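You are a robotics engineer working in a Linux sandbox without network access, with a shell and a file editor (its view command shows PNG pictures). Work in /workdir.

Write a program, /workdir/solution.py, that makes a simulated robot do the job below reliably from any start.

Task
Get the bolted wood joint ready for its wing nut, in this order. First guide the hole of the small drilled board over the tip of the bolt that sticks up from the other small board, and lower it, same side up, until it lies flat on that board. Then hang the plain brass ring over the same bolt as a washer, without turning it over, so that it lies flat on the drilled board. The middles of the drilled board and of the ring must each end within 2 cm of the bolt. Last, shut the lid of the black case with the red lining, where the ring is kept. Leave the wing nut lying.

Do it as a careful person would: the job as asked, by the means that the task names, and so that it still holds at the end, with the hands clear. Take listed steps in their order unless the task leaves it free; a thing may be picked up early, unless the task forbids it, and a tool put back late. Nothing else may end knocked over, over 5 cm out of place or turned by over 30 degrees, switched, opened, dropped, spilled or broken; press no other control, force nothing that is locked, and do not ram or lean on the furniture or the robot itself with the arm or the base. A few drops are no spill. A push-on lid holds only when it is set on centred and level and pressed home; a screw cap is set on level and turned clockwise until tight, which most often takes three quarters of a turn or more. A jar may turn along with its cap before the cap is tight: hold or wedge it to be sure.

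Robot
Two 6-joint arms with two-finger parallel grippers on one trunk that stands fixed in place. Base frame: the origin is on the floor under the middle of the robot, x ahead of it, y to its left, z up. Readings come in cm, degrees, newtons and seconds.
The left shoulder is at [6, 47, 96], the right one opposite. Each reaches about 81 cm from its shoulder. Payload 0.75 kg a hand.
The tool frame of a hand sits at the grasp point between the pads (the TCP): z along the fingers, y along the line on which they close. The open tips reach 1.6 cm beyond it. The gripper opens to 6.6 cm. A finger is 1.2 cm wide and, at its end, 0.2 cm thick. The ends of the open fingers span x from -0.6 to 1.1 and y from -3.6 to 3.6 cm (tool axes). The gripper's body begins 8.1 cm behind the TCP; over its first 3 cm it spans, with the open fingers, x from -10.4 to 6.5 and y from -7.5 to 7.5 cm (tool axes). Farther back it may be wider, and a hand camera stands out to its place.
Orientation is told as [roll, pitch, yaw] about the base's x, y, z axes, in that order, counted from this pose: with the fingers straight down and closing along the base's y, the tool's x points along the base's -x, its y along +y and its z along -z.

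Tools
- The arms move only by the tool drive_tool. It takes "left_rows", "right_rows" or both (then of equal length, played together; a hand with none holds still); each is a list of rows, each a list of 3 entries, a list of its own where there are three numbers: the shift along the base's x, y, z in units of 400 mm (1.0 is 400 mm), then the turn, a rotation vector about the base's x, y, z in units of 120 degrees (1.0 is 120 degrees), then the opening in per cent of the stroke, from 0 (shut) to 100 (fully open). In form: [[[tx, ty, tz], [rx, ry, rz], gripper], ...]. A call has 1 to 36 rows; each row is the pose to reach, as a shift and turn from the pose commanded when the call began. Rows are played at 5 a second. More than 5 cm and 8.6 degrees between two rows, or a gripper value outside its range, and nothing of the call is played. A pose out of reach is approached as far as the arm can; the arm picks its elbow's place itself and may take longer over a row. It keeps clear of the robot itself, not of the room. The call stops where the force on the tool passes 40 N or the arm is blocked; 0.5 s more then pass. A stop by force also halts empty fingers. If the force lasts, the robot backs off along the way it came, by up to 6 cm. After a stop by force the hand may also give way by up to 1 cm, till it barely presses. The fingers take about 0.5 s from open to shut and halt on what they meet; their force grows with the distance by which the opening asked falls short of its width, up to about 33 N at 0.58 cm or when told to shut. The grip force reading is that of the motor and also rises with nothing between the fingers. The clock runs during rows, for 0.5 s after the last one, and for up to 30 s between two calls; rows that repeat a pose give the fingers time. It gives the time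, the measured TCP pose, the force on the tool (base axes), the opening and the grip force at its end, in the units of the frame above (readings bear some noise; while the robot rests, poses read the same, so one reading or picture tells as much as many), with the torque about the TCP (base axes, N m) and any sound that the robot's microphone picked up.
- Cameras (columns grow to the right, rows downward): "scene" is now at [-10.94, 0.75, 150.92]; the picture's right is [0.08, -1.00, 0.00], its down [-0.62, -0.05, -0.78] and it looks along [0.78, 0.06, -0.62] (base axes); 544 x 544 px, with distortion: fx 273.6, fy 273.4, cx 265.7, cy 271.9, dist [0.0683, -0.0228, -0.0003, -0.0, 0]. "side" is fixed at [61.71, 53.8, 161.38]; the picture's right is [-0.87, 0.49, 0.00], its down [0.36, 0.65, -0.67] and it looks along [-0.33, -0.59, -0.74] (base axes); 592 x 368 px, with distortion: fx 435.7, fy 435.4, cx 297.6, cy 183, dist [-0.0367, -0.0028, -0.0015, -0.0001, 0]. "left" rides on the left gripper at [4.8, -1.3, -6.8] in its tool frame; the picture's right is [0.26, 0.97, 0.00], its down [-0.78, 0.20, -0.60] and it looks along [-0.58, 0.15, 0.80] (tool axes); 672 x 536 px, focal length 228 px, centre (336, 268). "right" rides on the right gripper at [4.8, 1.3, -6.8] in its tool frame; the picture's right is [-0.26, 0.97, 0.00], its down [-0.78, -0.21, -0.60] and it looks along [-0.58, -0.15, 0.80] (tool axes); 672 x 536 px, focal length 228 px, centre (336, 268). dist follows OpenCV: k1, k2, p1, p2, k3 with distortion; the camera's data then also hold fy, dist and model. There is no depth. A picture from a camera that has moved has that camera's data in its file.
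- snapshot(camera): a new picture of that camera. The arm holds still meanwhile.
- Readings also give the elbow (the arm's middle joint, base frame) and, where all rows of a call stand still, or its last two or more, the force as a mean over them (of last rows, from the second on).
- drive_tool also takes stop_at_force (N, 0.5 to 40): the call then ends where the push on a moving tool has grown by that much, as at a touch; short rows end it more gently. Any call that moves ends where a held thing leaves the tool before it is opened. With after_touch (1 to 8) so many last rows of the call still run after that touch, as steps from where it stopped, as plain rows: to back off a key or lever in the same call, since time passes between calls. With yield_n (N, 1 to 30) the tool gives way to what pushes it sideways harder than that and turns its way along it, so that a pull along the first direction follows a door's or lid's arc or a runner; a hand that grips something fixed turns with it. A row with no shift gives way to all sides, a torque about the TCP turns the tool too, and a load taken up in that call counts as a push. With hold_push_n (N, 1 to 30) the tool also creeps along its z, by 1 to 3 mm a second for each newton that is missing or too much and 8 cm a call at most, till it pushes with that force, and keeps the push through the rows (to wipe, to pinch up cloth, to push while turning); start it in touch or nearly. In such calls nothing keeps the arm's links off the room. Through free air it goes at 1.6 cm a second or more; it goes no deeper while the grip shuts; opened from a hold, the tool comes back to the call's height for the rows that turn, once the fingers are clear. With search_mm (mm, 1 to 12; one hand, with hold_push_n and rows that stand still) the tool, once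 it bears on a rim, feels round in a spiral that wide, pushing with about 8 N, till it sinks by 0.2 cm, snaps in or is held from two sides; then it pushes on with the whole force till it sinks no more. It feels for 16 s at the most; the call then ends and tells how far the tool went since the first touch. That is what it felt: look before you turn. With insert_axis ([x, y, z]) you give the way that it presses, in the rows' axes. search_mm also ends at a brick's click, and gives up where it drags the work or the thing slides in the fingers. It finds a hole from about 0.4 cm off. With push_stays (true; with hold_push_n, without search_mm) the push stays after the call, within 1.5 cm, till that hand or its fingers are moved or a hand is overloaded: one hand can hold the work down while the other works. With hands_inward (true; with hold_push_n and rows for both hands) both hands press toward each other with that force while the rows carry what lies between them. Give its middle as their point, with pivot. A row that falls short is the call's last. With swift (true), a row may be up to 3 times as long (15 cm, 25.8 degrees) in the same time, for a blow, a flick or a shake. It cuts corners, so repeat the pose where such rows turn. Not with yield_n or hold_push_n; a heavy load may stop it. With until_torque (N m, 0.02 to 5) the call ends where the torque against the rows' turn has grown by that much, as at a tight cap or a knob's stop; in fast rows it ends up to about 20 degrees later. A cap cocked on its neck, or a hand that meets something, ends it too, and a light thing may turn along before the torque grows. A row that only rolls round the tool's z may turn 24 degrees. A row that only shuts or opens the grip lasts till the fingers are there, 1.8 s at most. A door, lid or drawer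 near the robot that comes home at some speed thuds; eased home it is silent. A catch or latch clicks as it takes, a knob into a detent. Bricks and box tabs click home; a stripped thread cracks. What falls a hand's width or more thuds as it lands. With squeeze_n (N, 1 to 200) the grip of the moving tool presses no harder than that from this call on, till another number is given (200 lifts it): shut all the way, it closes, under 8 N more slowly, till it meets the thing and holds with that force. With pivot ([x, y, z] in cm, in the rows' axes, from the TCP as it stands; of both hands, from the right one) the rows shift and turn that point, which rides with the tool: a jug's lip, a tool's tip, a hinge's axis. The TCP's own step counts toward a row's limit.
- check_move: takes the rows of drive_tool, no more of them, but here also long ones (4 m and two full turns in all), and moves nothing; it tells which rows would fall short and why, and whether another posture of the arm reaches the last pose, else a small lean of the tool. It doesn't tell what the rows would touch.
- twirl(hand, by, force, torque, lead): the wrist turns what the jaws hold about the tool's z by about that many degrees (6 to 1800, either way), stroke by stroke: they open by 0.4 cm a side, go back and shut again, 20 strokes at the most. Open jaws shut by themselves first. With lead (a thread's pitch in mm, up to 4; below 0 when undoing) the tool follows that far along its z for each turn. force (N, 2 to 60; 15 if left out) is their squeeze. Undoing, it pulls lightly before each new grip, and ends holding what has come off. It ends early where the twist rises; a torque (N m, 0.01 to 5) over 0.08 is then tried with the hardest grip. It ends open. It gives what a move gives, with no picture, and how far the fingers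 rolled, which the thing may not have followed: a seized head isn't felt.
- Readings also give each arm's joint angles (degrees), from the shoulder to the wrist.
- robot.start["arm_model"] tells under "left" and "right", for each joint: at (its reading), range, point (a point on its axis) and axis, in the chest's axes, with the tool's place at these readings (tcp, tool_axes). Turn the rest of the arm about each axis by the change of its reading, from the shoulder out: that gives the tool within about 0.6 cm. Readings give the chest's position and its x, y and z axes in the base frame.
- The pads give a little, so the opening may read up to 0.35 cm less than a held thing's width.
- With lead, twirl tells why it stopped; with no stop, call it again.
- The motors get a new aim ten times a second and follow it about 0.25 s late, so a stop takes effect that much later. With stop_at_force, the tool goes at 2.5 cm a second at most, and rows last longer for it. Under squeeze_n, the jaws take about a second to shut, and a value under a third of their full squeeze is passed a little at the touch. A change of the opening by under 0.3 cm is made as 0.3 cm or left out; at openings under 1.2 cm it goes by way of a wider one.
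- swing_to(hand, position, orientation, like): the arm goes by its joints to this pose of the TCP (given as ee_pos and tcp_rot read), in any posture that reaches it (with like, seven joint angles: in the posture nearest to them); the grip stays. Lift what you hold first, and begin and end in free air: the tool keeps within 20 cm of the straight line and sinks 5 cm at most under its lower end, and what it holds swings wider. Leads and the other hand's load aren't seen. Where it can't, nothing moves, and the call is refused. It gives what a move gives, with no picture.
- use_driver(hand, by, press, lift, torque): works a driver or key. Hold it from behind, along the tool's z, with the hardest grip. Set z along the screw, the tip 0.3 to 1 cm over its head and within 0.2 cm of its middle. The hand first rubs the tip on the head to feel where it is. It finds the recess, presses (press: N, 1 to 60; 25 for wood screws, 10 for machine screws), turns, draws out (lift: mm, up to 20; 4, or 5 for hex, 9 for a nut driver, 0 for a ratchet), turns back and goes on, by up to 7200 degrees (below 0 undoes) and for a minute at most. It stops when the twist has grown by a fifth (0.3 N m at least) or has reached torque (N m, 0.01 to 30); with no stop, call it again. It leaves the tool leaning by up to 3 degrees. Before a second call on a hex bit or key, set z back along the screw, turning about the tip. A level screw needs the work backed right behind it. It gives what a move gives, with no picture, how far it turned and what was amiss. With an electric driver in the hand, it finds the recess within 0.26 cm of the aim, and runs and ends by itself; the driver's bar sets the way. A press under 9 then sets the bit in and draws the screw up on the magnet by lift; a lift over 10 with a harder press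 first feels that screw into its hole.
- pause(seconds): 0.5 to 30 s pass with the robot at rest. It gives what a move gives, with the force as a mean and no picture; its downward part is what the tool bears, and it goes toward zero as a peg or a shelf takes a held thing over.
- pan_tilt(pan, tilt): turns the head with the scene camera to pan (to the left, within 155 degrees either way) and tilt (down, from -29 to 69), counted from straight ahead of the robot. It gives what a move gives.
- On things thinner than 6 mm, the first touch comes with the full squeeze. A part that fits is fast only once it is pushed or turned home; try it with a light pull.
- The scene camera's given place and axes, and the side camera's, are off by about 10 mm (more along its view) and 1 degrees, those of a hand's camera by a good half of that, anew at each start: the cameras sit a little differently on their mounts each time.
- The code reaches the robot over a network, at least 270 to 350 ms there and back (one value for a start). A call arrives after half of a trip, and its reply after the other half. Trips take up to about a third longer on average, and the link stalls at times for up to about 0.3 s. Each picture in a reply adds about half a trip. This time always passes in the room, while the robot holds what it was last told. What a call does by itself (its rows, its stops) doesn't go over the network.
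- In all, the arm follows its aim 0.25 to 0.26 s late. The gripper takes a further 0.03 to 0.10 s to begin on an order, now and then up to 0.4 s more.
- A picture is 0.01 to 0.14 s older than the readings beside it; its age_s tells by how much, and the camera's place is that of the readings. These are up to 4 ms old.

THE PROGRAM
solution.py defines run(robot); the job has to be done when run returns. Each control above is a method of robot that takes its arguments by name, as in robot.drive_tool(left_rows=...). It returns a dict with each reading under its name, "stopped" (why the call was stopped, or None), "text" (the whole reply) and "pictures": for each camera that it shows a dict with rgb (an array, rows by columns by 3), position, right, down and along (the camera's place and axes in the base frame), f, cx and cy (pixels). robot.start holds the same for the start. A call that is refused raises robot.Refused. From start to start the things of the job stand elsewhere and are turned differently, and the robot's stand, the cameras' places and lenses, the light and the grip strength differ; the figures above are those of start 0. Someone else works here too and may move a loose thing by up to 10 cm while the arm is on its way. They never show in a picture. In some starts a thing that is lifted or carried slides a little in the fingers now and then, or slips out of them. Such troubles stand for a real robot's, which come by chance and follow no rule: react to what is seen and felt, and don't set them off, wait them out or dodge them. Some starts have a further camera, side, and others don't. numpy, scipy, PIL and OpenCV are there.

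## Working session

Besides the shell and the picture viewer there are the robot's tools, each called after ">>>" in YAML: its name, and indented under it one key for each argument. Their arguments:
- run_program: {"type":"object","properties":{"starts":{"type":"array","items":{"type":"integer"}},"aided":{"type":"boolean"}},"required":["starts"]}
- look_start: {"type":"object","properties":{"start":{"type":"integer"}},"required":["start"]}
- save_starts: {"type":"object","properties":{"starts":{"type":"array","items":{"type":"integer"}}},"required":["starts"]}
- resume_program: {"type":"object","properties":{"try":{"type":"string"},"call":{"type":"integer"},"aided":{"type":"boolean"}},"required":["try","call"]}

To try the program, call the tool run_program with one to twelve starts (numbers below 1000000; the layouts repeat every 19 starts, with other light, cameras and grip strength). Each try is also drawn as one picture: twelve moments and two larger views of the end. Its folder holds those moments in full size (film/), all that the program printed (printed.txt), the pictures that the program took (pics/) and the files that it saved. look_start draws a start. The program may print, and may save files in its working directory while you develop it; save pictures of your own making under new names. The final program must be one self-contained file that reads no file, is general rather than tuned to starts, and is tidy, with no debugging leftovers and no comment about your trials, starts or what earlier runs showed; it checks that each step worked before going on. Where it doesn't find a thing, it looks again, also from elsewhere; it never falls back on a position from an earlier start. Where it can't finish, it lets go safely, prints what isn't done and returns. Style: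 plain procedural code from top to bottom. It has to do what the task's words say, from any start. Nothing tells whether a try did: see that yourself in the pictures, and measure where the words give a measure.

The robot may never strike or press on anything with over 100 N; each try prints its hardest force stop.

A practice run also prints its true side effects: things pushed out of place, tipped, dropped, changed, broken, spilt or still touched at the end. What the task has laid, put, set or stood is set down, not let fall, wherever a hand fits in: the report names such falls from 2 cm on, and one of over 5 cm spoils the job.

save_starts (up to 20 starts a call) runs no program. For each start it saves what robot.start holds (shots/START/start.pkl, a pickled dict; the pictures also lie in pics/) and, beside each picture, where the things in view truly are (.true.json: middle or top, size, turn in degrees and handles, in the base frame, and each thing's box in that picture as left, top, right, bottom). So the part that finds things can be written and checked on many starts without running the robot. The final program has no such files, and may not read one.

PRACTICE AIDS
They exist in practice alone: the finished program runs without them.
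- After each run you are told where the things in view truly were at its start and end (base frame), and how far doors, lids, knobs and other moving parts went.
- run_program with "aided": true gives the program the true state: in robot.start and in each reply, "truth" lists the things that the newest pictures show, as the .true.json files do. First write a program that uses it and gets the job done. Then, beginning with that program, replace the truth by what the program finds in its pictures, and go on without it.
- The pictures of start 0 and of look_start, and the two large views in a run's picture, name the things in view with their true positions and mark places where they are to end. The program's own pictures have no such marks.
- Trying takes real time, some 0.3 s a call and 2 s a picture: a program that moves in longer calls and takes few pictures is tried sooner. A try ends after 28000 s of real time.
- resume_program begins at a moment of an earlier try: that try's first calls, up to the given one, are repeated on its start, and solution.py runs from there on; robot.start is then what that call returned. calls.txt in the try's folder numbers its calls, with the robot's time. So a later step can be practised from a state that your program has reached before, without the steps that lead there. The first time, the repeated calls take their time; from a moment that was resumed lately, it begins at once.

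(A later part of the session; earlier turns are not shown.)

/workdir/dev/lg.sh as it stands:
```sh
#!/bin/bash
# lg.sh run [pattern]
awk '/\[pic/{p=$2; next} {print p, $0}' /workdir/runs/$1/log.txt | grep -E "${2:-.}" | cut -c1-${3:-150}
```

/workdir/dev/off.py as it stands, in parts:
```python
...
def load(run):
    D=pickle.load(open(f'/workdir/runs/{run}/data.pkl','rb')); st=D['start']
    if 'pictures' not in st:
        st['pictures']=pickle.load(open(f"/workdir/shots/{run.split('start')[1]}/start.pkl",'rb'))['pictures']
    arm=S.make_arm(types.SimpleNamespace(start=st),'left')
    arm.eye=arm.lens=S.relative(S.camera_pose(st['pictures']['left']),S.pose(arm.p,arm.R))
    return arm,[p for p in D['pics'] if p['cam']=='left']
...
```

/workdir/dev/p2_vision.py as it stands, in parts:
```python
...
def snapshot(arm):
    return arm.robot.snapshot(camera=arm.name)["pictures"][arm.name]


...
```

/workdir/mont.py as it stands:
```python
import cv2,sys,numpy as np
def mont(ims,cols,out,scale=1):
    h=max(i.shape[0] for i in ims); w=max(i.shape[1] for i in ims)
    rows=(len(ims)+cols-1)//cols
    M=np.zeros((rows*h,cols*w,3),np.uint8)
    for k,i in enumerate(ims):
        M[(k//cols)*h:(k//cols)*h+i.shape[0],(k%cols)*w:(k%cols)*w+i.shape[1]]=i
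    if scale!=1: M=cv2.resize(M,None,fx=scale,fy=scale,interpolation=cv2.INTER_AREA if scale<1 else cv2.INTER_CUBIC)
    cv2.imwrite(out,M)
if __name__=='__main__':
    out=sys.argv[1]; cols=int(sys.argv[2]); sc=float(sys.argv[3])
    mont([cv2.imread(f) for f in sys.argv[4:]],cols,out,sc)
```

```bash
cd /workdir && cat dev/p2_vision.py dev/p3_things.py
```

```text
# ---------------------------------------------------------------- pictures

def pose(at, axes):
    return SimpleNamespace(at=np.array(at, float), axes=np.array(axes, float))


def relative(thing, frame):
    return pose((thing.at - frame.at) @ frame.axes, frame.axes.T @ thing.axes)


def attached(thing, frame):
    return pose(frame.at + frame.axes @ thing.at, frame.axes @ thing.axes)


def camera_pose(picture):
    axes = np.transpose([picture["right"], picture["down"], picture["along"]])
    return pose(picture["position"], Rotation.from_matrix(axes).as_matrix())


def snapshot(arm):
    return arm.robot.snapshot(camera=arm.name)["pictures"][arm.name]


def note_camera(arm):
    """Notes where the camera is said to sit on the hand."""
    arm.eye = arm.lens = relative(camera_pose(snapshot(arm)), pose(arm.p, arm.R))


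def look(arm):
    return make_view(arm, snapshot(arm))


def hide(view, points):
    """Marks what lies behind the hull of these points as not in view."""
    hull = cv2.convexHull(project(view, points).round().astype(np.int32))
    cv2.fillConvexPoly(view.open, hull, np.nan)
    cv2.polylines(view.open, [hull], True, np.nan, 5)


def make_view(arm, picture):
    """A hand camera's picture with its corrected pose, the hand's pose and the colour maps."""
    given = camera_pose(picture)
    tool = given.axes @ arm.eye.axes.T
    hand = pose(given.at - tool @ arm.eye.at, arm.skew @ tool)
    view = attached(arm.lens, hand)
    view.hand = hand
    view.picture = picture  # DEV
    view.f, view.centre = picture["f"], np.array([picture["cx"], picture["cy"]]) - 0.5
    view.rgb = np.asarray(picture["rgb"], np.float32)
    red, green, blue = np.moveaxis(cv2.GaussianBlur(view.rgb, (0, 0), 1.0) + 3, -1, 0)
    orange = (green > 0.48 * red) & ((green < 0.88 * red) | (red > 235))
    view.wood = (red > 55) & orange & (blue < 0.76 * green) & (blue > 0.3 * green)
    view.lining = (red > 25) & (green < 0.5 * red) & (green > 0.2 * red) & (blue > 0.75 * green)
    gold = np.log(green / red) + 0.5 * np.log(green / blue)
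    view.gold = np.clip(gold - (np.median(gold[view.wood]) if view.wood.any() else -0.1), -0.1, 0.4) * (red > 40)
    view.golden = green > 1.35 * blue
    view.yellow = np.maximum(green - blue, 0) + 5
    view.crimson = np.maximum(view.rgb @ np.float32([1, -2, 1]), 0) + 8
    view.pale = np.maximum(view.rgb @ np.float32([-0.42, 1, 0.2]), 0) + 4
    view.steel = blue / (red + 15)
    view.open = np.ones(red.shape, np.float32)
    for side in (-1, 1):
        hide(view, hand.at + finger_corners(side, arm.opening, 7.0) @ hand.axes.T)
    return view


def project(view, points):
    seen = (points - view.at) @ view.axes
    return view.f * seen[..., :2] / np.maximum(seen[..., 2:], 0.1) + view.centre


def on_plane(view, pixels, height):
    flat = (np.asarray(pixels, float) - view.centre) / view.f
    rays = flat @ view.axes[:, :2].T + view.axes[:, 2]
    return view.at + rays * (height - view.at[2]) / np.minimum(rays[..., 2:], -1e-3)


def sample(image, pixels):
    """Picture values at pixels; not a number outside the picture."""
    grid = pixels.astype(np.float32).reshape(len(pixels), -1, 2)
    values = cv2.remap(np.asarray(image, np.float32), grid, None, cv2.INTER_LINEAR, borderValue=(np.nan,) * 3)
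    return values.reshape(pixels.shape[:-1] + image.shape[2:])


def from_above(view, image, middle, heading, size, cell):
    """The picture as a square map of the level plane through middle, its columns running along heading."""
    steps = np.arange(-size / 2, size / 2 + cell / 2, cell)
    places = middle + steps[None, :, None] * level(heading) + steps[:, None, None] * level(heading + 90)
    return sample(image, project(view, places)), places


# ---------------------------------------------------------------- outlines

def straight(start, end, outward, count):
    """An edge as rows of a point, half a step along the edge and the outward direction."""
    start, half = np.array(start, float), (np.array(end, float) - start) / (2 * count)
    return np.array([[start + (2 * i + 1) * half, half, outward] for i in range(count)])


def circle(radius, height, count):
    out = np.array([level(angle) for angle in np.arange(count) * 360 / count])
    return np.stack([radius * out + height * UP, np.cross(UP, out) * radius * 2 / count, out], 1)


def rectangle(long, wide):
    """The two long edges and the two ends."""
    a, b = long / 2, wide / 2
    return ([straight([0.4 - a, s * b, 0], [a - 0.4, s * b, 0], [0, s, 0], 12) for s in (-1, 1)]
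            + [straight([s * a, 0.4 - b, 0], [s * a, b - 0.4, 0], [s, 0, 0], 6) for s in (-1, 1)])


def finger_corners(side, opening, back):
    """Tool coordinates of a fingertip's upper and lower corner and of its two outline edges farther back."""
    upper, lower = np.array([0.76, side * opening / 2, 1.6]), np.array([-0.26, side * opening / 2, 1.6])
    return np.array([upper + back * np.array([0.206, side * 0.435, -1]), upper, lower,
                     lower + back * np.array([-0.335, side * 0.087, -1])])


def find_edges(view, image, inside, outline, reach):
    """Where the image falls off across an outline: pixels, normals, and which of them are found and in view."""
    pixels = project(view, outline[:, 0])
    along = project(view, outline[:, 0] + outline[:, 1]) - pixels
    across = along[:, ::-1] * [-1, 1] / np.maximum(length(along), 1e-6)[:, None]
    across *= np.sign(np.sum((project(view, outline[:, 0] + 0.1 * outline[:, 2]) - pixels) * across, 1))[:, None]
    offsets = np.arange(-reach - 3.5, reach + 3.6, 0.5)
    lines = pixels[:, None] + offsets[:, None] * across[:, None]
    profile = sample(image, lines[:, :, None] + np.linspace(-1, 1, 7)[:, None] * along[:, None, None]).mean(2)
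    fall = np.nan_to_num(-6 * gaussian_filter1d(profile, 1.8, order=1, truncate=3))
    allowed = sample(inside, lines - 2.5 * across[:, None]) > 0.5
    best = (fall * allowed * np.exp(-0.5 * (offsets / reach) ** 2))[:, 7:-7].argmax(1) + 7
    rows = np.arange(len(pixels))
    before, peak, after = (fall[rows, best + k] for k in (-1, 0, 1))
    shift = offsets[best] + 0.25 * np.clip((before - after) / np.minimum(before - 2 * peak + after, -1e-6), -2, 2)
    found = allowed[rows, best] & (peak > 0.07 * np.nan_to_num(profile[rows, best - 4]))
    shown = np.isfinite(profile[:, len(offsets) // 2 - 5:len(offsets) // 2 + 6]).all(1)
    return pixels + shift[:, None] * across, across, found & shown, shown


def fit(view, guess, parts, give, reaches=(8, 5, 3, 2)):
    """Moves a pose, within give (cm and degrees, in its own axes), till each part's outline lies on edges of its image."""
    def placed(x):
        return attached(pose(x[:3], turn(x[3:])), guess)

    def misfit(x, points, pixels, across):
        thing = placed(x)
        return np.r_[np.sum((project(view, thing.at + points @ thing.axes.T) - pixels) * across, 1), 0.5 * x / give]

    x = np.zeros(6)
    for reach in reaches:
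        thing, columns = placed(x), []
        for number, (image, inside, outline) in enumerate(parts):
            world = outline @ thing.axes.T + [thing.at, 0 * UP, 0 * UP]
            columns.append((outline[:, 0], *find_edges(view, image, inside, world, reach), [number] * len(outline)))
        points, pixels, across, found, shown, part = (np.concatenate(column) for column in zip(*columns))
        for _ in range(4):
            error = misfit(x, points, pixels, across)
            slope = np.transpose([misfit(x + step, points, pixels, across) - error for step in 1e-4 * np.eye(6)]) / 1e-4
            weight = np.r_[found / (1 + (error[:-6] / (0.25 * reach)) ** 2), np.ones(6)]
            x = x - np.linalg.solve(slope.T * weight @ slope, slope.T @ (weight * error))
    thing = placed(x)
    agrees = found & (np.abs(misfit(x, points, pixels, across)[:-6]) < 1.3)
    thing.shown = np.bincount(part, shown) / np.bincount(part)
    thing.match = np.bincount(part, agrees) / np.maximum(np.bincount(part, shown), 1)
    thing.dbg = pixels, agrees, found  # DEV
    return thing


def find_lens(arm, views):
    """Measures how the camera really sits on the hand from the outlines of the open fingers."""
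    view = views[-1]
    red = np.max([cv2.GaussianBlur(each.rgb[..., 0], (0, 0), 0.6) for each in views], 0)
    dark = 280 - red
    edges = []
    for side in (-1, 1):
        a, b, c, d = finger_corners(side, arm.opening, 3.0)
        edges += [straight(a, b, [1, 0, 0.5], 9), straight(b, c, [0, -side, 0], 4), straight(c, d, [0, -side, 0], 9)]
    outline = np.vstack(edges)
    steps = np.arange(-2.4, 2.41, 0.15)
    shifts = np.stack(np.meshgrid(steps, steps, steps[::2]), -1).reshape(-1, 1, 3)
    within, beyond = (sample(dark, project(view, view.hand.at + (shifts + points) @ view.hand.axes.T))
                      for points in (outline[:, 0] - 0.17 * outline[:, 2], outline[:, 0] + 0.17 * outline[:, 2]))
    best = shifts[np.nan_to_num(np.clip(within - beyond, -40, 40)).sum(1).argmax(), 0]
    hand = fit(view, pose(view.hand.at + view.hand.axes @ best, view.hand.axes), [(dark, red < 95, outline)],
               [1, 1, 1, 0.3, 0.3, 0.3])
    arm.lens = relative(view, hand)


def track_grain(first, second, height):
    """Pixels of the same spots of wood grain in two views."""
    middle = np.r_[on_plane(first, first.centre - [0, 90], height)[:2], height]
    cell, maps, masks = (first.at[2] - height) / first.f, [], []
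    for view in (first, second):
        grey = np.log(view.rgb.sum(2) + 10)
        grain = np.dstack([grey - cv2.GaussianBlur(grey, (0, 0), 4), view.wood, view.open])
        flat, places = from_above(view, grain, middle, 0, 400 * cell, cell)
        maps.append(np.clip(128 + 900 * np.nan_to_num(flat[..., 0]), 0, 255).astype(np.uint8))
        masks.append(cv2.erode(np.uint8(flat[..., 1] * flat[..., 2] > 0.5), np.ones((17, 17))))
    spots = cv2.goodFeaturesToTrack(maps[0], 400, 0.01, 8, mask=masks[0] & masks[1], blockSize=9)
    if spots is None:
        return np.zeros((2, 0, 2))
    moved = cv2.calcOpticalFlowPyrLK(maps[0], maps[1], spots, None, winSize=(19, 19), maxLevel=2)[0]
    back = cv2.calcOpticalFlowPyrLK(maps[1], maps[0], moved, None, winSize=(19, 19), maxLevel=2)[0]
    sure = length(back - spots)[:, 0] < 0.4
    return np.array([project(view, places[0, 0] + cell * np.c_[each[sure, 0], np.zeros(sure.sum())])
                     for view, each in ((first, spots), (second, moved))])


def find_skew(arm, views):
    """Measures how the hand is really turned, and the bench's height, from how the grain shifts between views."""
    pairs = [(a, b, *track_grain(a, b, arm.bench)) for a, b in zip(views, views[1:] + views[:1])]

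    def misfit(x):
        errors = [0.2 * x[:4], x[4:] * np.tile([8, 8, 8, 3, 3, 3], len(pairs))]
        for (a, b, here, there), wobble in zip(pairs, x[4:].reshape(-1, 6)):
            a = SimpleNamespace(at=a.at, axes=turn(x[:3]) @ a.axes, f=a.f, centre=a.centre)
            b = SimpleNamespace(at=b.at + wobble[:3], axes=turn(x[:3] + wobble[3:]) @ b.axes, f=b.f, centre=b.centre)
            errors.append((project(b, on_plane(a, here, arm.bench + x[3])) - there).ravel())
        return np.concatenate(errors)

    x = np.zeros(4 + 6 * len(pairs))
    for scale in (6.0, 2.0, 0.7, 0.3):
        x = least_squares(misfit, x, loss="cauchy", f_scale=scale, max_nfev=25).x
    arm.skew, arm.bench = turn(x[:3]) @ arm.skew, arm.bench + x[3]
    arm.R = turn(x[:3]) @ arm.R


# ---------------------------------------------------------------- the things of the job

DRILLED_LENGTH, BOLTED_LENGTH, BOARD_WIDTH, BOARD_THICKNESS = 14.0, 16.0, 5.0, 1.9
HOLE_RADIUS, BOLT_RADIUS, BOLT_HEIGHT = 0.5, 0.4, 4.3
RING_RADIUS, RING_BORE, RING_THICKNESS = 2.53, 1.75, 0.8
CASE_LENGTH, CASE_WIDTH, CASE_HEIGHT = 19.8, 14.8, 5.0   # measured over the lining
LID_LENGTH, LID_DEPTH, LID_OPEN = 15.4, 2.3, 104.0
LYING, PROPPED = [1.5, 1.5, 1, 0.7, 0.7, 5], [1.5, 1.5, 2, 6, 10, 5]   # how far a first guess of a pose may be off


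def board_guesses(view, long, height):
    """The poses at which a pale wooden rectangle stands out best on the level plane at this height."""
    cell = 0.25
    a, b = round(long / 2 / cell), round(BOARD_WIDTH / 2 / cell)
    middle = np.r_[on_plane(view, view.centre - [0, 90], height)[:2], height]
    size = np.clip(2.6 * (view.at[2] - height), 2.5 * long, 64)
    maps = np.dstack([np.log(cv2.GaussianBlur(view.pale, (0, 0), 0.8)), view.wood]) * view.open[..., None]
    found = []
    for heading in range(0, 180, 4):
        flat, places = from_above(view, maps, middle, heading, size, cell)
        score = -1.5 * cv2.blur(np.nan_to_num(1 - flat[..., 1]), (2 * a - 3, 2 * b - 3))
        for axis, reach, box, weight in ((0, b, (2 * a, 1), 0.3), (1, a, (1, 2 * b), 0.2)):
            for side in (-1, 1):
                within, beyond = np.roll(flat, side, axis), np.roll(flat, -2 * side, axis)
                step = np.nan_to_num(np.clip((within[..., 0] - beyond[..., 0]) / 0.25, -1, 1) * within[..., 1])
                score += weight * np.roll(cv2.blur(step, box), -side * reach, axis)
        peaks = (score == cv2.dilate(score, np.ones((9, 9)))) & (score > 0.3)
        found += [(value, heading, place) for value, place in zip(score[peaks], places[peaks])]
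    guesses = []
    for _, heading, place in sorted(found, key=lambda each: -each[0]):
        if all(length(place - other.at) > 1.2 for other in guesses):
            guesses.append(pose(place, turn(UP * heading)))
    return guesses[:5]


def find_mark(view, near, bolt):
    """The spot near a place where a grey bolt of this height, or else a dark hole, stands out most, and by how much."""
    spots = near + np.mgrid[-2.5:2.55:0.1, -2.5:2.55:0.1, 0:1].reshape(3, -1).T
    image = (np.minimum(view.steel, 0.8) if bolt else -np.log(view.rgb[..., 0] + 10)) * view.open

    def mean(points):
        return sample(image, project(view, spots[:, None] + np.vstack(points))).mean(1)

    if bolt:
        toward = level(bearing(view.at - near))
        aside, shank = np.cross(UP, toward), np.linspace(0, bolt, 7)[:, None] * UP
        flanks = [mean([shank + side * aside, 0.7 * toward, shank[-1] - 0.7 * toward]) for side in (-0.7, 0.7)]
        contrast = mean([shank - 0.2 * aside, shank + 0.2 * aside, 0.25 * toward, shank[-1] - 0.25 * toward]) - np.max(flanks, 0)
    else:
        contrast = mean(circle(0.25, 0, 8)[:, 0]) - mean(circle(0.8, 0, 8)[:, 0])
    contrast = np.nan_to_num(contrast)
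    return spots[contrast.argmax()], contrast.max()


def fit_board(view, guess, long, give=LYING, hole=False):
    """Fits the edges of a board's top, and on request its hole."""
    parts = [(view.pale * view.open, view.wood, edge) for edge in rectangle(long, BOARD_WIDTH)]
    if hole:
        dark = (300 - view.rgb[..., 0]) * view.open
        parts.append((dark, dark > 0, circle(HOLE_RADIUS, 0, 12)))
    near = length(guess.at - view.at) < 13
    return fit(view, guess, parts, give, (14, 8, 5, 3, 2) if near else (7, 5, 3, 2))


def slant(thing):
    """The turn that has tilted a thing out of the level."""
    return np.degrees(np.cross(UP, thing.axes[:, 2]))


def agreement(board):
    return board.match[:4] @ board.shown[:4] / max(board.shown[:4].sum(), 1)


def find_board(view, long, bolt, height, last=None):
    """The board near its last pose, or else anywhere in the view, its top at this height; None if it is not seen."""
    def candidates():
        if last is not None:
            yield pose(last.at, last.axes)
        yield from board_guesses(view, long, height)

    for guess in candidates():
        guess.at, contrast = find_mark(view, guess.at, bolt)
        if contrast < (0.06 if bolt else 1.0):
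            continue
        board = fit_board(view, guess, long, hole=not bolt)
        board.axes = turn(UP * bearing(board.axes[:, 0]))
        if not bolt:
            tilted = fit_board(view, pose(board.at, guess.axes), long, PROPPED, hole=True)
            log("    tilted", tilted.at, slant(tilted), tilted.match)  # DEV
            if length(slant(tilted)) > 5 and agreement(tilted) > 0.8:
                board = tilted
        board.bolt, board.mark = bolt, guess.at
        log("    board", long, bolt, board.at, round(board.at[2] - height, 2), board.match, board.shown, float(contrast))  # DEV
        in_view = board.shown[:2].max() > 0.6 and board.shown[2:4].max() > 0.6
        lost_edges = np.sum((board.match[:4] < 0.4) & (board.shown[:4] > 0.4))
        if in_view and agreement(board) > 0.72 and lost_edges <= (0 if bolt else 1) and abs(board.at[2] - height) < 1.1:
            return board
    return None


def grain_of(view, board):
    """A map of the fine grain round the hole of the drilled board's top."""
    spots = np.mgrid[-6.5:6.55:0.1, -2.1:2.15:0.1, 0:1].T[0]
    grey = sample(np.log(view.rgb.sum(2) + 10), project(view, board.at + spots @ board.axes.T))
    grain = cv2.GaussianBlur(grey, (0, 0), 0.7) - cv2.GaussianBlur(grey, (0, 0), 2)
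    return np.nan_to_num(np.clip(grain, -0.03, 0.03)) * (length(spots) > 1)


def same_face(firsts, seconds):
    """Whether two sets of maps of grain show the same face, either way round."""
    likeness = max(cv2.matchTemplate(first, second[3:-3, 3:-3][::way, ::way], cv2.TM_CCOEFF_NORMED).max()
                   for first in firsts for second in seconds for way in (1, -1))
    log("  face", float(likeness))  # DEV
    return likeness > 0.5


def find_tip(view, board, gap):
    """How far the bolt's tip, a dark disc seen through the held board, lies aside of the hole; None if it is not seen."""
    local = SimpleNamespace(f=view.f, centre=view.centre, **vars(relative(view, board)))
    pixels = project(view, board.at).round() + np.mgrid[-24:25, -24:25].reshape(2, -1).T
    pixels = pixels[length(on_plane(local, pixels, 0)) < HOLE_RADIUS + 0.1]
    top, bottom, below = (on_plane(local, pixels, -depth)[:, :2] for depth in (0, BOARD_THICKNESS, BOARD_THICKNESS + gap))
    shade = np.sqrt(np.nan_to_num(sample(view.rgb[..., 0], pixels)) + 1)

    def explain(x):
        hole = expit((HOLE_RADIUS - length(top - x[:2])) / 0.02)
        through = hole * expit((HOLE_RADIUS - length(bottom - x[:2])) / 0.025)
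        tip = through * expit((BOLT_RADIUS - length(below - x[:2] - x[2:])) / 0.025)
        regions = np.c_[1 - hole, hole - through, through - tip, tip]
        shades = np.linalg.solve(regions.T @ regions + 0.01 * np.eye(4), regions.T @ shade)
        return (regions @ shades - shade) / shade.mean(), shades, tip.sum()

    def cost(x):
        error, shades, area = explain(x)
        return error @ error if shades[3] < shades[2] and area > 8 else np.inf

    steps = np.arange(-0.9, 0.91, 0.075)
    x = min((np.array([0, 0, a, b]) for a in steps for b in steps), key=cost)
    x = least_squares(lambda x: np.r_[explain(x)[0], 10 * x[:2]], x, x_scale=0.05, max_nfev=20).x
    _, (face, _, wood, tip), area = explain(x)
    log("    tip", x, face ** 2, wood ** 2, tip ** 2, area)  # DEV
    return board.axes @ np.r_[x[2:], -gap] * [1, 1, 0] if tip < 0.68 * min(face, wood) and area > 12 else None


def ring_guess(view, height):
    """The pose at which a golden ring stands out best on the level plane at this height."""
    cell = 0.15
    middle = np.r_[on_plane(view, view.centre - [0, 90], height)[:2], height]
    flat, places = from_above(view, view.gold * view.open, middle, 0, np.clip(2.6 * (view.at[2] - height), 24, 64), cell)
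    flat = np.clip(np.nan_to_num(flat), 0, 0.2)
    radius = length(np.mgrid[-25:26, -25:26].T * cell)
    bands = [(radius > low) & (radius < high) for low, high in ((RING_BORE + 0.1, RING_RADIUS - 0.1), (0.9, 1.5), (2.9, 3.5))]
    score = cv2.filter2D(flat, -1, sum(weight * band / band.sum() for weight, band in zip((1, -0.6, -0.6), bands)))
    return pose(places.reshape(-1, 3)[score.argmax()], np.eye(3))


def fit_ring(view, guess, give=(1.5, 1.5, 1, 0.7, 0.7, 0.01)):
    """Fits the ring's outer edge, by its yellow against the lining and by its gold against wood."""
    around = np.nan_to_num(sample(view.lining, project(view, guess.at + circle(RING_RADIUS + 0.7, 0, 24)[:, 0])))
    image = view.yellow if around.mean() > 0.3 else np.clip(view.gold, -0.03, 0.15) + 0.2
    return fit(view, guess, [(image * view.open, view.golden, circle(RING_RADIUS, 0, 42))], give)


def find_ring(view, heights, last=None):
    """The ring near its last pose, or else anywhere at one of these heights; None if it is not seen."""
    guesses = ([] if last is None else [last]) + [ring_guess(view, height) for height in heights]
    rings = [fit_ring(view, guess) for guess in guesses]
    log("    ring", [(r.at, round(float(r.match[0]), 2), round(float(r.shown[0]), 2)) for r in rings])  # DEV
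    ring = max(rings, key=lambda each: each.match[0] * (each.shown[0] > 0.6))
    return ring if ring.match[0] > 0.55 and ring.shown[0] > 0.6 else None


def lining_seen(view, height):
    """The middle of the dark red in view, laid on the level plane at this height; None if there is little of it."""
    places = on_plane(view, np.argwhere(cv2.erode(np.uint8(view.lining), np.ones((3, 3))))[:, ::-1], height)
    places = places[length(places - view.at) < 60]
    return np.median(places, 0) if len(places) > 800 else None


def case_guesses(view, height):
    """Poses of the case's rim that share a corner with a patch of lining."""
    mask = cv2.morphologyEx(cv2.medianBlur(np.uint8(view.lining), 3), cv2.MORPH_CLOSE, np.ones((3, 3)))
    guesses = []
    for contour in sorted(cv2.findContours(mask, cv2.RETR_EXTERNAL, cv2.CHAIN_APPROX_SIMPLE)[0], key=cv2.contourArea)[-2:]:
        patch = on_plane(view, cv2.convexHull(contour)[:, 0], height)
        sides = np.roll(patch, 1, 0) - patch
        for side in sides[np.argsort(-length(sides))[:3]]:
            for axes in (turn(UP * bearing(side)), turn(UP * (bearing(side) + 90))):
                low, high = (patch @ axes).min(0), (patch @ axes).max(0)
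                spare = [CASE_LENGTH, CASE_WIDTH, 0] - (high - low)
                for corner in ([1, 1, 0], [1, -1, 0], [-1, 1, 0], [-1, -1, 0]):
                    at = axes @ ((low + high + spare * corner) / 2)
                    known = any(length(at - each.at) < 0.8 and abs(each.axes[:, 0] @ axes[:, 0]) > 0.995 for each in guesses)
                    if -2.5 < spare.min() and spare.max() < 8 and not known:
                        guesses.append(pose(at, axes))
    return guesses


def find_case(view, height, last=None):
    """The rim of the open case near its last pose, or else anywhere in the view; None if it is not seen."""
    crimson = view.crimson * view.open
    outline = np.vstack(rectangle(CASE_LENGTH, CASE_WIDTH))
    for guess in ([] if last is None else [last]) + case_guesses(view, height):
        case = fit(view, guess, [(crimson, crimson > 25, outline)], [1.5, 1.5, 1.5, 3, 3, 5], (10, 6, 3, 2))
        log("    case", case.at, np.array(case.match), np.array(case.shown))  # DEV
        if case.match[0] > 0.9 and case.shown[0] > 0.6:
            return case
    return None


def stands_open(view, case):
    """Whether the lining shows within the case's rim."""
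    spots = np.mgrid[-9:9.1:0.5, -6.5:6.6:0.5, 0:1].reshape(3, -1).T
    return np.nan_to_num(sample(view.lining, project(view, case.at + spots @ case.axes.T))).mean() > 0.15
```

```bash
cd /workdir && ls runs | tail -20; cat runs/023_start11/calls.txt | cut -c1-200 | grep -n -i -E "stop|force" | head; head -5 runs/023_start11/calls.txt | cut -c1-300; dev/lg.sh 023_start11 "hung|grip|TROUBLE|lower|face" 400; echo; dev/lg.sh 023_start7 "hung|grip|TROUBLE|lower|face" 400
```

```text
019_start64
019_start65
019_start66
019_start67
019_start68
020_start57
021_start57
021_start66
022_start0
022_start1
022_start2
022_start3
022_start4
022_start5
022_start7
022_start8
023_start11
023_start14
023_start7
023_start9
1 2.5 s drive_tool
2 3.0 s snapshot
3 8.5 s drive_tool
4 13.7 s drive_tool
5 14.0 s snapshot
10   grip 4.94
11   lower 0.07 ('true', array([ -7.  , -13.3 ,   6.25]), 0)
13   hung [54.9  22.78 94.47] {'name': 'drilled board', 'centre': [58.3, 24.4, 88.8], 'size': [5.0, 14.0, 1.9], 'yaw': -90.0, 'tilt': 106, 'foot_top_z': [81.8, 95.8]}
14 TROUBLE mount_board the drilled board had fallen on its other face 90.3 [43.45 23.19 81.65] 4.98  {'name': 'drilled board', 'centre': [49.1, 24.1, 81.0], 'size': [5.0, 14.0, 1.9], 'yaw': -89.0, 'tilt': 180, 'foot_top_z': [80.0, 81.9]} {'name': 'brass ring', 'centre': [37.9, -10.3, 85.4], 'size': [5.5, 5.6, 1.1], 'yaw': -90.0, 'tilt': 0, 'foot_top_z': [84.9, 86.0]}
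16 TROUBLE check_board the drilled board is not on the bolt 96.4 [43.57 23.22 93.88] 6.56  {'name': 'drilled board', 'centre': [49.1, 24.1, 80.9], 'size': [5.0, 14.0, 1.9], 'yaw': -89.0, 'tilt': 180, 'foot_top_z': [80.0, 81.9]} {'name': 'brass ring', 'centre': [37.9, -10.3, 85.4], 'size': [5.5, 5.6, 1.1], 'yaw': -90.0, 'tilt': 0, 'foot_top_z': [84.9, 86.0]}
20   grip 4.94
21   face 0.21
21   lower 0.06 ('true', array([ -8.1 , -13.7 ,   6.15]), 180)
23   hung [54.73 22.63 94.55] {'name': 'drilled board', 'centre': [57.0, 24.3, 88.5], 'size': [5.0, 14.0, 1.9], 'yaw': -91.0, 'tilt': 86, 'foot_top_z': [81.4, 95.6]}
24 TROUBLE mount_board the drilled board had fallen on its other face 155.9 [43.44 23.15 81.65] 4.98  {'name': 'drilled board', 'centre': [47.6, 24.0, 81.0], 'size': [5.0, 14.0, 1.9], 'yaw': -89.0, 'tilt': 0, 'foot_top_z': [80.0, 81.9]} {'name': 'brass ring', 'centre': [37.9, -10.3, 85.4], 'size': [5.5, 5.6, 1.1], 'yaw': -90.0, 'tilt': 0, 'foot_top_z': [84.9, 86.0]}
26 TROUBLE check_board the drilled board is not on the bolt 162.8 [43.41 22.99 93.92] 6.6  {'name': 'drilled board', 'centre': [47.6, 24.0, 80.9], 'size': [5.0, 14.0, 1.9], 'yaw': -89.0, 'tilt': 0, 'foot_top_z': [80.0, 81.9]} {'name': 'brass ring', 'centre': [37.9, -10.3, 85.4], 'size': [5.5, 5.6, 1.1], 'yaw': -90.0, 'tilt': 0, 'foot_top_z': [84.9, 86.0]}
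30   grip 4.94
31   face 0.96
39   lower -0.04 ('true', array([-0.1 ,  0.  , -1.25]), 0)

8   grip 4.95
9   lower 0.0 ('true', array([  5.  , -10.1 ,   6.25]), 0)
11   hung [45.8  23.48 93.76] {'name': 'drilled board', 'centre': [39.6, 23.2, 80.9], 'size': [5.0, 14.0, 1.9], 'yaw': -90.0, 'tilt': 0, 'foot_top_z': [80.0, 81.9]}
12 TROUBLE mount_board the drilled board had fallen on its other face 91.4 [35.39 23.03 83.2 ] 0.0  {'name': 'drilled board', 'centre': [39.6, 23.2, 80.9], 'size': [5.0, 14.0, 1.9], 'yaw': -90.0, 'tilt': 0, 'foot_top_z': [80.0, 81.9]} {'name': 'brass ring', 'centre': [37.9, -10.3, 85.4], 'size': [5.5, 5.6, 1.1], 'yaw': -90.0, 'tilt': 0, 'foot_top_z': [84.9, 86.0]}
14 TROUBLE check_board the drilled board is not on the bolt 98.3 [35.22 23.04 93.76] 6.6  {'name': 'drilled board', 'centre': [39.6, 23.2, 80.9], 'size': [5.0, 14.0, 1.9], 'yaw': -90.0, 'tilt': 0, 'foot_top_z': [80.0, 81.9]} {'name': 'brass ring', 'centre': [37.9, -10.3, 85.4], 'size': [5.5, 5.6, 1.1], 'yaw': -90.0, 'tilt': 0, 'foot_top_z': [84.9, 86.0]}
20   grip 4.95
21   face 0.99
26   lower 0.14 ('true', array([ 0.  , -0.1 , -0.65]), 1)
```

```bash
cd /workdir && cat runs/023_start7/calls.txt | sed -n 20,45p; ls runs/023_start7 runs/023_start7/film; python3 - <<'E'
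import pickle,numpy as np
np.set_printoptions(precision=2,suppress=True,linewidth=200)
for s in ('023_start7','023_start11'):
    d=pickle.load(open(f'/workdir/runs/{s}/data.pkl','rb'))
    print(s)
    for i,p in enumerate(d['pics']):
        l=p['last']
        print(i,p['tag'],l.get('t'),l.get('left_opening'),l.get('left_grip_force'),l.get('left_wrist_force'),l.get('stopped'))
E
```

```text
20 35.2 s snapshot
21 37.1 s drive_tool
22 37.5 s snapshot
23 39.6 s drive_tool
24 40.1 s snapshot
25 42.6 s drive_tool
26 44.0 s drive_tool
27 49.3 s drive_tool
28 49.7 s snapshot
29 51.8 s drive_tool
30 54.0 s drive_tool
31 56.5 s drive_tool
32 58.6 s drive_tool
33 59.9 s drive_tool
34 62.5 s drive_tool
35 70.6 s drive_tool
36 74.3 s drive_tool
37 77.8 s drive_tool
38 78.2 s snapshot
39 80.3 s drive_tool
40 82.2 s drive_tool
41 84.6 s drive_tool
42 87.9 s drive_tool
43 91.4 s drive_tool
44 91.8 s snapshot
45 93.9 s drive_tool
runs/023_start7:
calls.txt
data.pkl
film
film.png
log.txt
pics
printed.txt
solution.py

runs/023_start7/film:
00_0s.png
01_15s.png
02_28s.png
03_40s.png
04_56s.png
05_71s.png
06_85s.png
07_98s.png
08_111s.png
09_126s.png
10_140s.png
11_154s.png
023_start7
0 note_camera 3.9 6.6 0.0 [-0.5, 0.4, -2.1] None
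1 note_camera 15.1 6.6 0.0 [8.2, -16.2, 5.2] None
2 set_up 17.5 6.6 0.2 [-0.2, -2.4, 7.0] None
3 set_up 20.0 6.6 0.1 [-11.2, 9.9, -2.5] None
4 set_up 23.5 6.6 0.0 [1.4, -0.9, 6.3] None
5 close_in 29.7 6.6 0.1 [-9.5, 6.5, 1.5] None
6 close_in 32.2 6.6 0.0 [1.8, -1.2, 6.9] None
7 close_in 34.8 6.6 0.1 [2.4, -1.2, 7.0] None
8 close_in 37.1 6.6 0.0 [2.4, -2.2, 6.3] None
9 take_board 39.6 4.95 28.8 [2.1, -4.6, 8.4] None
10 set_down 49.3 4.95 29.2 [-0.1, -3.2, 13.0] None
11 turn_over 77.8 0.0 0.7 [3.0, -0.7, 6.8] None
12 works 91.4 0.0 0.1 [2.9, -0.2, 1.8] stopped in row 13 (left hand): the force on the tool passed its limit at 54 N (the readings are from after the stop); the commanded pose is now the measured one
13 search 98.3 6.6 0.0 [2.1, 0.0, -10.5] None
14 works 98.3 6.6 0.0 [2.1, 0.0, -10.5] None
15 close_in 102.6 6.6 0.1 [0.7, -2.2, -7.6] None
16 close_in 105.1 6.6 0.1 [0.4, -2.4, 7.1] None
17 close_in 111.5 6.6 0.1 [5.8, -3.6, -5.1] None
18 close_in 114.0 6.6 0.1 [1.9, -2.9, 4.6] None
19 close_in 116.5 6.6 0.0 [2.0, -3.1, 6.6] None
20 close_in 118.8 6.6 0.1 [2.6, -2.1, 5.9] None
21 take_board 121.4 4.95 28.9 [2.5, -2.6, 6.3] None
22 sight_from_side 126.2 4.95 29.3 [11.2, -9.8, -4.0] None
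23 hover 130.7 4.95 29.4 [0.7, 1.6, -9.5] None
24 hover 132.8 4.95 28.8 [9.8, -11.7, -5.2] None
25 hover 135.3 4.95 29.0 [3.0, -1.1, 5.0] None
26 hover 137.3 4.95 29.3 [-7.9, 9.3, 0.9] None
27 set_down 145.0 4.95 29.2 [0.3, -2.5, 8.6] None
28 search 153.6 6.55 0.1 [10.3, -11.0, -0.4] None
023_start11
0 note_camera 2.5 6.6 0.1 [-1.0, -0.4, -0.9] None
1 note_camera 13.7 6.6 0.0 [10.5, -17.8, 4.9] None
2 set_up 15.9 6.6 0.0 [4.0, -6.1, 5.1] None
3 set_up 19.5 6.6 0.1 [1.4, 0.3, -9.2] None
4 set_up 23.0 6.6 0.0 [2.2, -1.2, 7.3] None
5 close_in 26.9 6.6 0.0 [10.7, -12.7, -0.4] None
6 close_in 29.2 6.6 0.0 [2.3, -1.3, 6.6] None
7 close_in 35.3 6.6 0.1 [0.3, 1.0, -10.5] None
8 close_in 37.8 6.6 0.1 [3.9, -2.3, 6.3] None
9 close_in 40.2 6.6 0.1 [2.0, -2.4, 5.7] None
10 close_in 42.4 6.6 0.1 [3.6, -2.8, 6.7] None
11 take_board 44.9 4.94 29.5 [-0.9, 0.0, 6.2] None
12 set_down 54.3 4.94 28.9 [1.3, -0.6, 10.8] None
13 turn_over 77.0 4.98 1.8 [3.0, -3.1, 6.1] None
14 works 90.3 4.98 2.5 [-10.2, 6.8, 11.2] None
15 search 96.4 6.56 0.1 [0.3, 0.7, -10.5] None
16 works 96.4 6.56 0.1 [0.3, 0.7, -10.5] None
17 close_in 99.3 6.56 0.0 [-13.6, 9.6, -1.3] None
18 close_in 101.5 6.56 0.1 [2.1, -3.5, 6.4] None
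19 close_in 103.9 6.56 0.1 [2.2, -1.5, 6.8] None
20 close_in 106.2 6.56 0.1 [-8.6, 7.6, 6.6] None
21 take_board 108.6 4.94 29.0 [-8.1, 5.4, 4.4] None
22 set_down 118.2 4.94 28.7 [0.3, -1.2, 10.6] None
23 turn_over 142.5 4.98 2.5 [3.4, -1.1, 6.3] None
24 works 155.9 4.98 2.1 [-9.3, 8.0, 10.5] None
25 search 162.8 6.6 0.1 [0.7, 1.5, -12.0] None
26 works 162.8 6.6 0.1 [0.7, 1.5, -12.0] None
27 close_in 165.8 6.6 0.0 [-14.1, 9.6, -1.5] None
28 close_in 168.2 6.6 0.1 [0.4, -2.2, 6.7] None
29 close_in 170.6 6.6 0.1 [1.7, -2.0, 5.2] None
30 close_in 172.9 6.6 0.0 [3.8, -3.0, 6.6] None
31 take_board 175.4 4.94 29.2 [-3.3, 4.3, 5.9] None
32 sight_from_side 181.7 4.94 28.9 [1.3, -1.8, 5.1] None
33 hover 186.1 4.94 29.6 [0.5, -0.1, -10.2] None
34 hover 188.2 4.94 29.4 [10.7, -17.7, -3.6] None
35 hover 190.7 4.94 29.3 [1.9, -3.6, 5.9] None
36 hover 192.8 4.94 29.0 [-9.1, 11.7, 1.4] None
37 hover 194.6 4.94 29.0 [-10.4, 13.0, 1.2] None
38 hover 200.2 4.94 29.2 [1.8, -2.7, -8.9] None
39 hover 202.5 4.94 28.8 [1.7, -3.5, 5.8] None
40 set_down 210.4 4.94 29.1 [-0.5, -3.0, 9.6] None
41 search 220.1 6.54 0.1 [1.3, -0.7, 6.1] None
```

```bash
cd /workdir && sed -n 28,48p runs/023_start11/calls.txt; python3 mont.py v/a.png 2 1 runs/023_start7/film/04_56s.png runs/023_start7/film/05_71s.png runs/023_start7/film/06_85s.png runs/023_start7/film/07_98s.png; cat runs/023_start7/printed.txt; ls runs/023_start7/pics | head -40
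```

```text
28 44.9 s drive_tool
29 45.2 s snapshot
30 47.6 s drive_tool
31 48.9 s drive_tool
32 54.3 s drive_tool
33 54.6 s snapshot
34 56.5 s drive_tool
35 58.5 s drive_tool
36 61.0 s drive_tool
37 63.0 s drive_tool
38 65.4 s drive_tool
39 69.7 s drive_tool
40 73.3 s drive_tool
41 77.0 s drive_tool
42 77.3 s snapshot
43 79.6 s drive_tool
44 81.4 s drive_tool
45 83.6 s drive_tool
46 86.9 s drive_tool
47 90.3 s drive_tool
48 90.6 s snapshot
mount_board: the drilled board had fallen on its other face
check_board: the drilled board is not on the bolt
000_left.json
000_left.png
000_right.json
000_right.png
000_scene.json
000_scene.png
000_side.json
000_side.png
003_right.json
003_right.png
008_left.json
008_left.png
010_left.json
010_left.png
012_left.json
012_left.png
016_left.json
016_left.png
020_left.json
020_left.png
022_left.json
022_left.png
025_left.json
025_left.png
027_left.json
027_left.png
029_left.json
029_left.png
035_left.json
035_left.png
049_left.json
049_left.png
057_left.json
057_left.png
062_left.json
062_left.png
063_left.json
063_left.png
066_left.json
066_left.png
```

View /workdir/v/a.png

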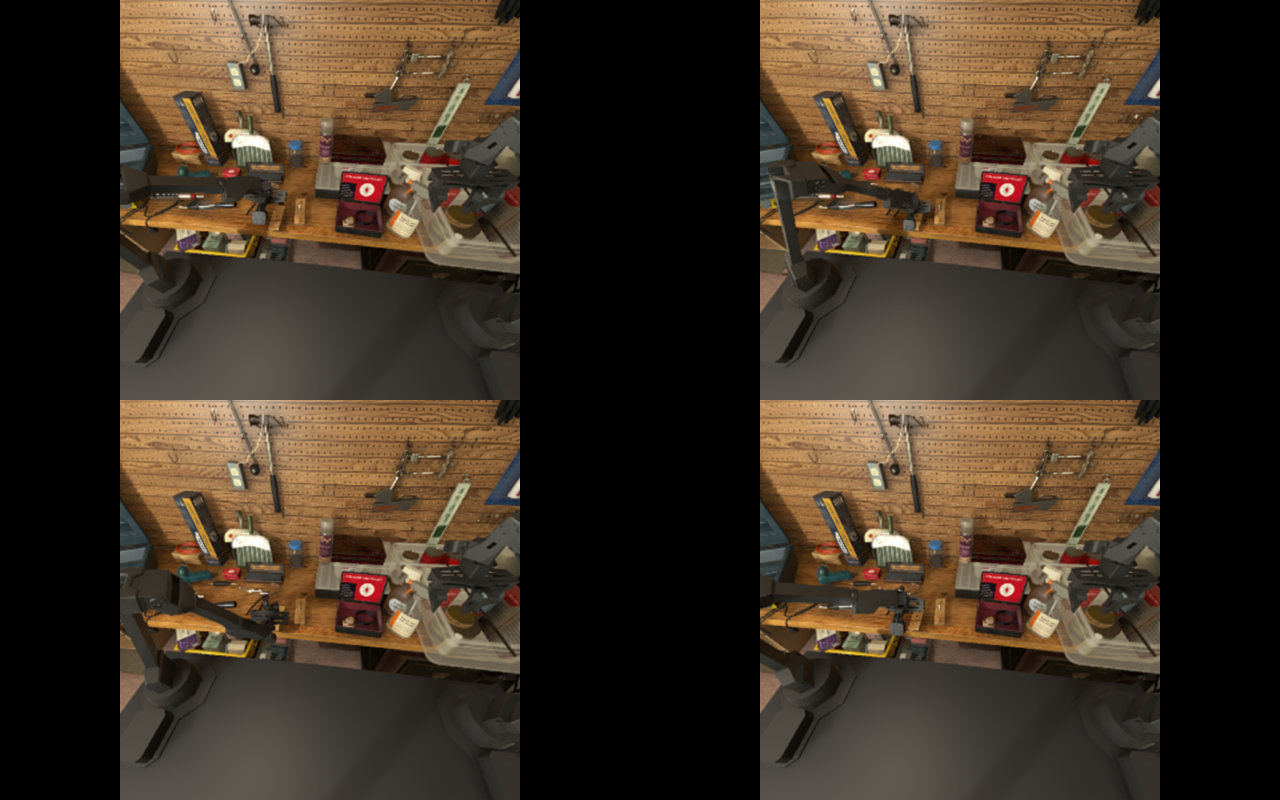

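```bash
cd /workdir && cat > solution.py <<'E'
def run(robot):
    z=[[0,0,0],[0,0,0],0.0]
    r=robot.snapshot(camera="left"); print(r["left_ee_pos"], r["left_opening"])
    r=robot.drive_tool(left_rows=[z]*12, squeeze_n=3); print(r["text"][:900])
    r=robot.snapshot(camera="left")
    for k in range(6):
        r=robot.drive_tool(left_rows=[[[0,0,0.02],[0,0,0],0.0]]*2); print(r["t"], r["left_ee_pos"], r["left_opening"], r["left_grip_force"], r["stopped"])
    r=robot.snapshot(camera="left")
E
```

```text
(no output)
```

>>> resume_program:
  try: "023_start7"
  call: 34
  aided: true

```text
start 7: the program crashed; ended at 63 s after 1 calls; force stops 0; side effects: none; picture: runs/024_start7/film.png
truly, at the start (base frame, cm): drilled board middle [39.6, 23.1, 80.9], turned -90.0 degrees; board with bolt middle [44.6, 13.0, 83.1], turned -173.0 degrees; brass ring middle [37.9, -10.3, 85.4], turned -90.0 degrees; red-lined case lid middle [52.7, -15.4, 92.2], turned to 104.0 degrees (shut 0.0, open 104.0); cleaner spray trigger middle [41.7, -30.1, 102.6], turned to -0.0 degrees (shut 0.0, open 22.0); weed control spray trigger middle [50.9, -29.5, 102.6], turned to -0.0 degrees (shut 0.0, open 22.0); cleaner spray bottle middle [39.3, -32.8, 93.5], turned -132.0 degrees; buffing pad middle [37.9, -10.3, 82.9], turned -90.0 degrees; weed control spray bottle middle [48.5, -32.2, 93.5], turned -132.0 degrees; red-lined case middle [42.0, -14.8, 82.5], turned -93.0 degrees; coiled black cable middle [43.8, -18.4, 81.6]; glue bottle cap middle [30.8, -48.3, 91.1], turned -150.0 degrees; glue bottle middle [30.8, -48.3, 86.2], turned -150.0 degrees; smoked plastic case lid middle [69.9, -12.1, 104.3], turned to -0.0 degrees (shut 0.0, open 100.0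); smoked plastic case middle [70.0, -12.1, 101.0], turned -90.0 degrees; wing nut middle [57.0, 13.0, 81.0], turned -90.0 degrees
truly, at the end (base frame, cm): drilled board middle [39.6, 23.2, 80.9], turned -90.0 degrees; board with bolt middle [44.6, 13.0, 83.1], turned -173.0 degrees; brass ring middle [37.9, -10.3, 85.4], turned -90.0 degrees; red-lined case lid middle [52.7, -15.4, 92.2], turned to 104.0 degrees (shut 0.0, open 104.0); small screwdriver middle [52.7, 31.2, 82.0], turned -2.0 degrees; pliers handle middle [48.7, 33.6, 80.4], turned to 0.0 degrees (shut 0.0, open 30.0); pliers middle [48.5, 35.5, 80.4], turned -12.0 degrees; bent chrome tube middle [57.6, 30.3, 81.1], turned -106.0 degrees; wing nut middle [57.0, 13.0, 81.0], turned -90.0 degrees; cleaner spray trigger middle [41.7, -30.1, 102.6], turned to -0.0 degrees (shut 0.0, open 22.0); oilstone middle [66.8, 37.6, 81.9], turned -87.0 degrees; oilstone box middle [66.8, 37.6, 81.0], turned -87.0 degrees; cleaner spray bottle middle [39.3, -32.8, 93.5], turned -132.0 degrees; weed control spray trigger middle [50.9, -29.5, 102.6], turned to -0.0 degrees (shut 0.0, open 22.0); glue bottle cap middle [30.8, -48.3, 91.1], turned -150.0 degrees; hand drill middle [43.0, 55.6, 81.8], turned 100.0 degrees
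truly, parts that move: red-lined case lid turns from 0 (shut) to 104 (open) degrees: 104 at the start, 104 to 104 on the way, 104 at the end; cleaner spray trigger turns from 0 (shut) to 22 (open) degrees: -0 at the start, -0 to -0 on the way, -0 at the end; weed control spray trigger turns from 0 (shut) to 22 (open) degrees: -0 at the start, -0 to -0 on the way, -0 at the end; smoked plastic case lid turns from 0 (shut) to 100 (open) degrees: -0 at the start, -0 to -0 on the way, -0 at the end; pliers handle turns from 0 (shut) to 30 (open) degrees: 0 at the start, 0 to 0 on the way, 0 at the end; oilstone box lid turns from 0 (shut) to 108 (open) degrees: 108 at the start, 108 to 108 on the way, 108 at the end
Traceback (most recent call last):
  File "solution.py", line 3, in run
    r=robot.snapshot(camera="left"); print(r["left_ee_pos"], r["left_opening"])
                                           ~^^^^^^^^^^^^^^^
KeyError: 'left_ee_pos'
```

```bash
cd /workdir && cat > solution.py <<'E'
def run(robot):
    z=[[0,0,0],[0,0,0],0.0]
    r=robot.snapshot(camera="left")
    r=robot.drive_tool(left_rows=[z]*12, squeeze_n=3); print(r["text"][:900])
    r=robot.snapshot(camera="left")
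    for k in range(6):
        r=robot.drive_tool(left_rows=[[[0,0,0.02],[0,0,0],0.0]]*2); print(r["t"], r["left_ee_pos"], r["left_opening"], r["left_grip_force"], r["stopped"])
    r=robot.snapshot(camera="left")
E
```

```text
(no output)
```

>>> resume_program:
  try: "023_start7"
  call: 34

```text
start 7: the program ran to its end; ended at 81 s after 10 calls; force stops 0; side effects: lap board is still touched; picture: runs/025_start7/film.png
truly, at the start (base frame, cm): drilled board middle [39.6, 23.1, 80.9], turned -90.0 degrees; board with bolt middle [44.6, 13.0, 83.1], turned -173.0 degrees; brass ring middle [37.9, -10.3, 85.4], turned -90.0 degrees; red-lined case lid middle [52.7, -15.4, 92.2], turned to 104.0 degrees (shut 0.0, open 104.0); cleaner spray trigger middle [41.7, -30.1, 102.6], turned to -0.0 degrees (shut 0.0, open 22.0); weed control spray trigger middle [50.9, -29.5, 102.6], turned to -0.0 degrees (shut 0.0, open 22.0); cleaner spray bottle middle [39.3, -32.8, 93.5], turned -132.0 degrees; buffing pad middle [37.9, -10.3, 82.9], turned -90.0 degrees; weed control spray bottle middle [48.5, -32.2, 93.5], turned -132.0 degrees; red-lined case middle [42.0, -14.8, 82.5], turned -93.0 degrees; coiled black cable middle [43.8, -18.4, 81.6]; glue bottle cap middle [30.8, -48.3, 91.1], turned -150.0 degrees; glue bottle middle [30.8, -48.3, 86.2], turned -150.0 degrees; smoked plastic case lid middle [69.9, -12.1, 104.3], turned to -0.0 degrees (shut 0.0, open 100.0); smoked plastic case middle [70.0, -12.1, 101.0], turned -90.0 degrees; wing nut middle [57.0, 13.0, 81.0], turned -90.0 degrees
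truly, at the end (base frame, cm): drilled board middle [39.2, 23.9, 82.5], turned -90.0 degrees; board with bolt middle [44.6, 13.0, 83.1], turned -173.0 degrees; brass ring middle [37.9, -10.3, 85.4], turned -90.0 degrees; red-lined case lid middle [52.7, -15.4, 92.2], turned to 104.0 degrees (shut 0.0, open 104.0); small screwdriver middle [52.7, 31.2, 82.0], turned -2.0 degrees; pliers handle middle [48.7, 33.6, 80.4], turned to 0.0 degrees (shut 0.0, open 30.0); pliers middle [48.5, 35.5, 80.4], turned -12.0 degrees; bent chrome tube middle [57.6, 30.3, 81.1], turned -106.0 degrees; wing nut middle [57.0, 13.0, 81.0], turned -90.0 degrees; cleaner spray trigger middle [41.7, -30.1, 102.6], turned to -0.0 degrees (shut 0.0, open 22.0); oilstone middle [66.8, 37.6, 81.9], turned -87.0 degrees; oilstone box middle [66.8, 37.6, 81.0], turned -87.0 degrees; cleaner spray bottle middle [39.3, -32.8, 93.5], turned -132.0 degrees; weed control spray trigger middle [50.9, -29.5, 102.6], turned to -0.0 degrees (shut 0.0, open 22.0); glue bottle cap middle [30.8, -48.3, 91.1], turned -150.0 degrees; hand drill middle [43.0, 55.6, 81.8], turned 100.0 degrees
truly, parts that move: red-lined case lid turns from 0 (shut) to 104 (open) degrees: 104 at the start, 104 to 104 on the way, 104 at the end; cleaner spray trigger turns from 0 (shut) to 22 (open) degrees: -0 at the start, -0 to -0 on the way, -0 at the end; weed control spray trigger turns from 0 (shut) to 22 (open) degrees: -0 at the start, -0 to -0 on the way, -0 at the end; smoked plastic case lid turns from 0 (shut) to 100 (open) degrees: -0 at the start, -0 to -0 on the way, -0 at the end; pliers handle turns from 0 (shut) to 30 (open) degrees: 0 at the start, 0 to 0 on the way, 0 at the end
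t: 71.2
left_ee_pos: [43.64, 23.41, 81.49]
left_tcp_rot: [4.1, 27.9, -175.0]
left_wrist_force: [-1.2, -0.6, 7.3]
left_mean force: [-1.02, 0.53, 7.15]
left_moment: [-0.06, -0.03, 0.04]
left_opening: 5.8
left_grip_force: 1.6
left_joint angles: [39.2, 21.7, 0.0, 117.0, -43.4, 23.6, -99.4]
left_elbow: [18.89, 36.5, 121.71]
right_ee_pos: [22.1, -29.58, 115.19]
right_tcp_rot: [-1.4, 1.5, 0.4]
right_wrist_force: [-0.4, -0.5, -0.4]
right_mean force: [-0.7, -0.6, -0.26]
right_moment: [0.01, -0.03, -0.02]
right_opening: 6.6
right_grip_force: 0.0
right_joint angles: [47.1, -19.1, 0.0, 91.9, 0.1, 109.3, 46.7]
right_elbow: [3.1, -50.09, 126.31]
left joints allow a turn about the tool's z of: [70.0, -270.0]
chest position: [-0.01, -0.01, 96.0]
chest axes: [[1.0, 0.0, 0.0001], [0.0, 1.0, 0.0], [-0.0001, 0.0, 1.0]]
head pan, tilt: [6.9, 45.6]
73.7 [43.47, 23.43, 81.53] 4.97 4.9 None
75.0 [43.25, 23.56, 81.58] 4.97 4.9 None
76.3 [43.04, 23.8, 81.94] 4.97 5.1 None
77.6 [42.95, 23.9, 82.66] 4.97 4.7 None
78.9 [42.94, 23.87, 83.47] 4.97 4.9 None
80.3 [42.97, 23.86, 84.24] 4.97 4.4 None
```

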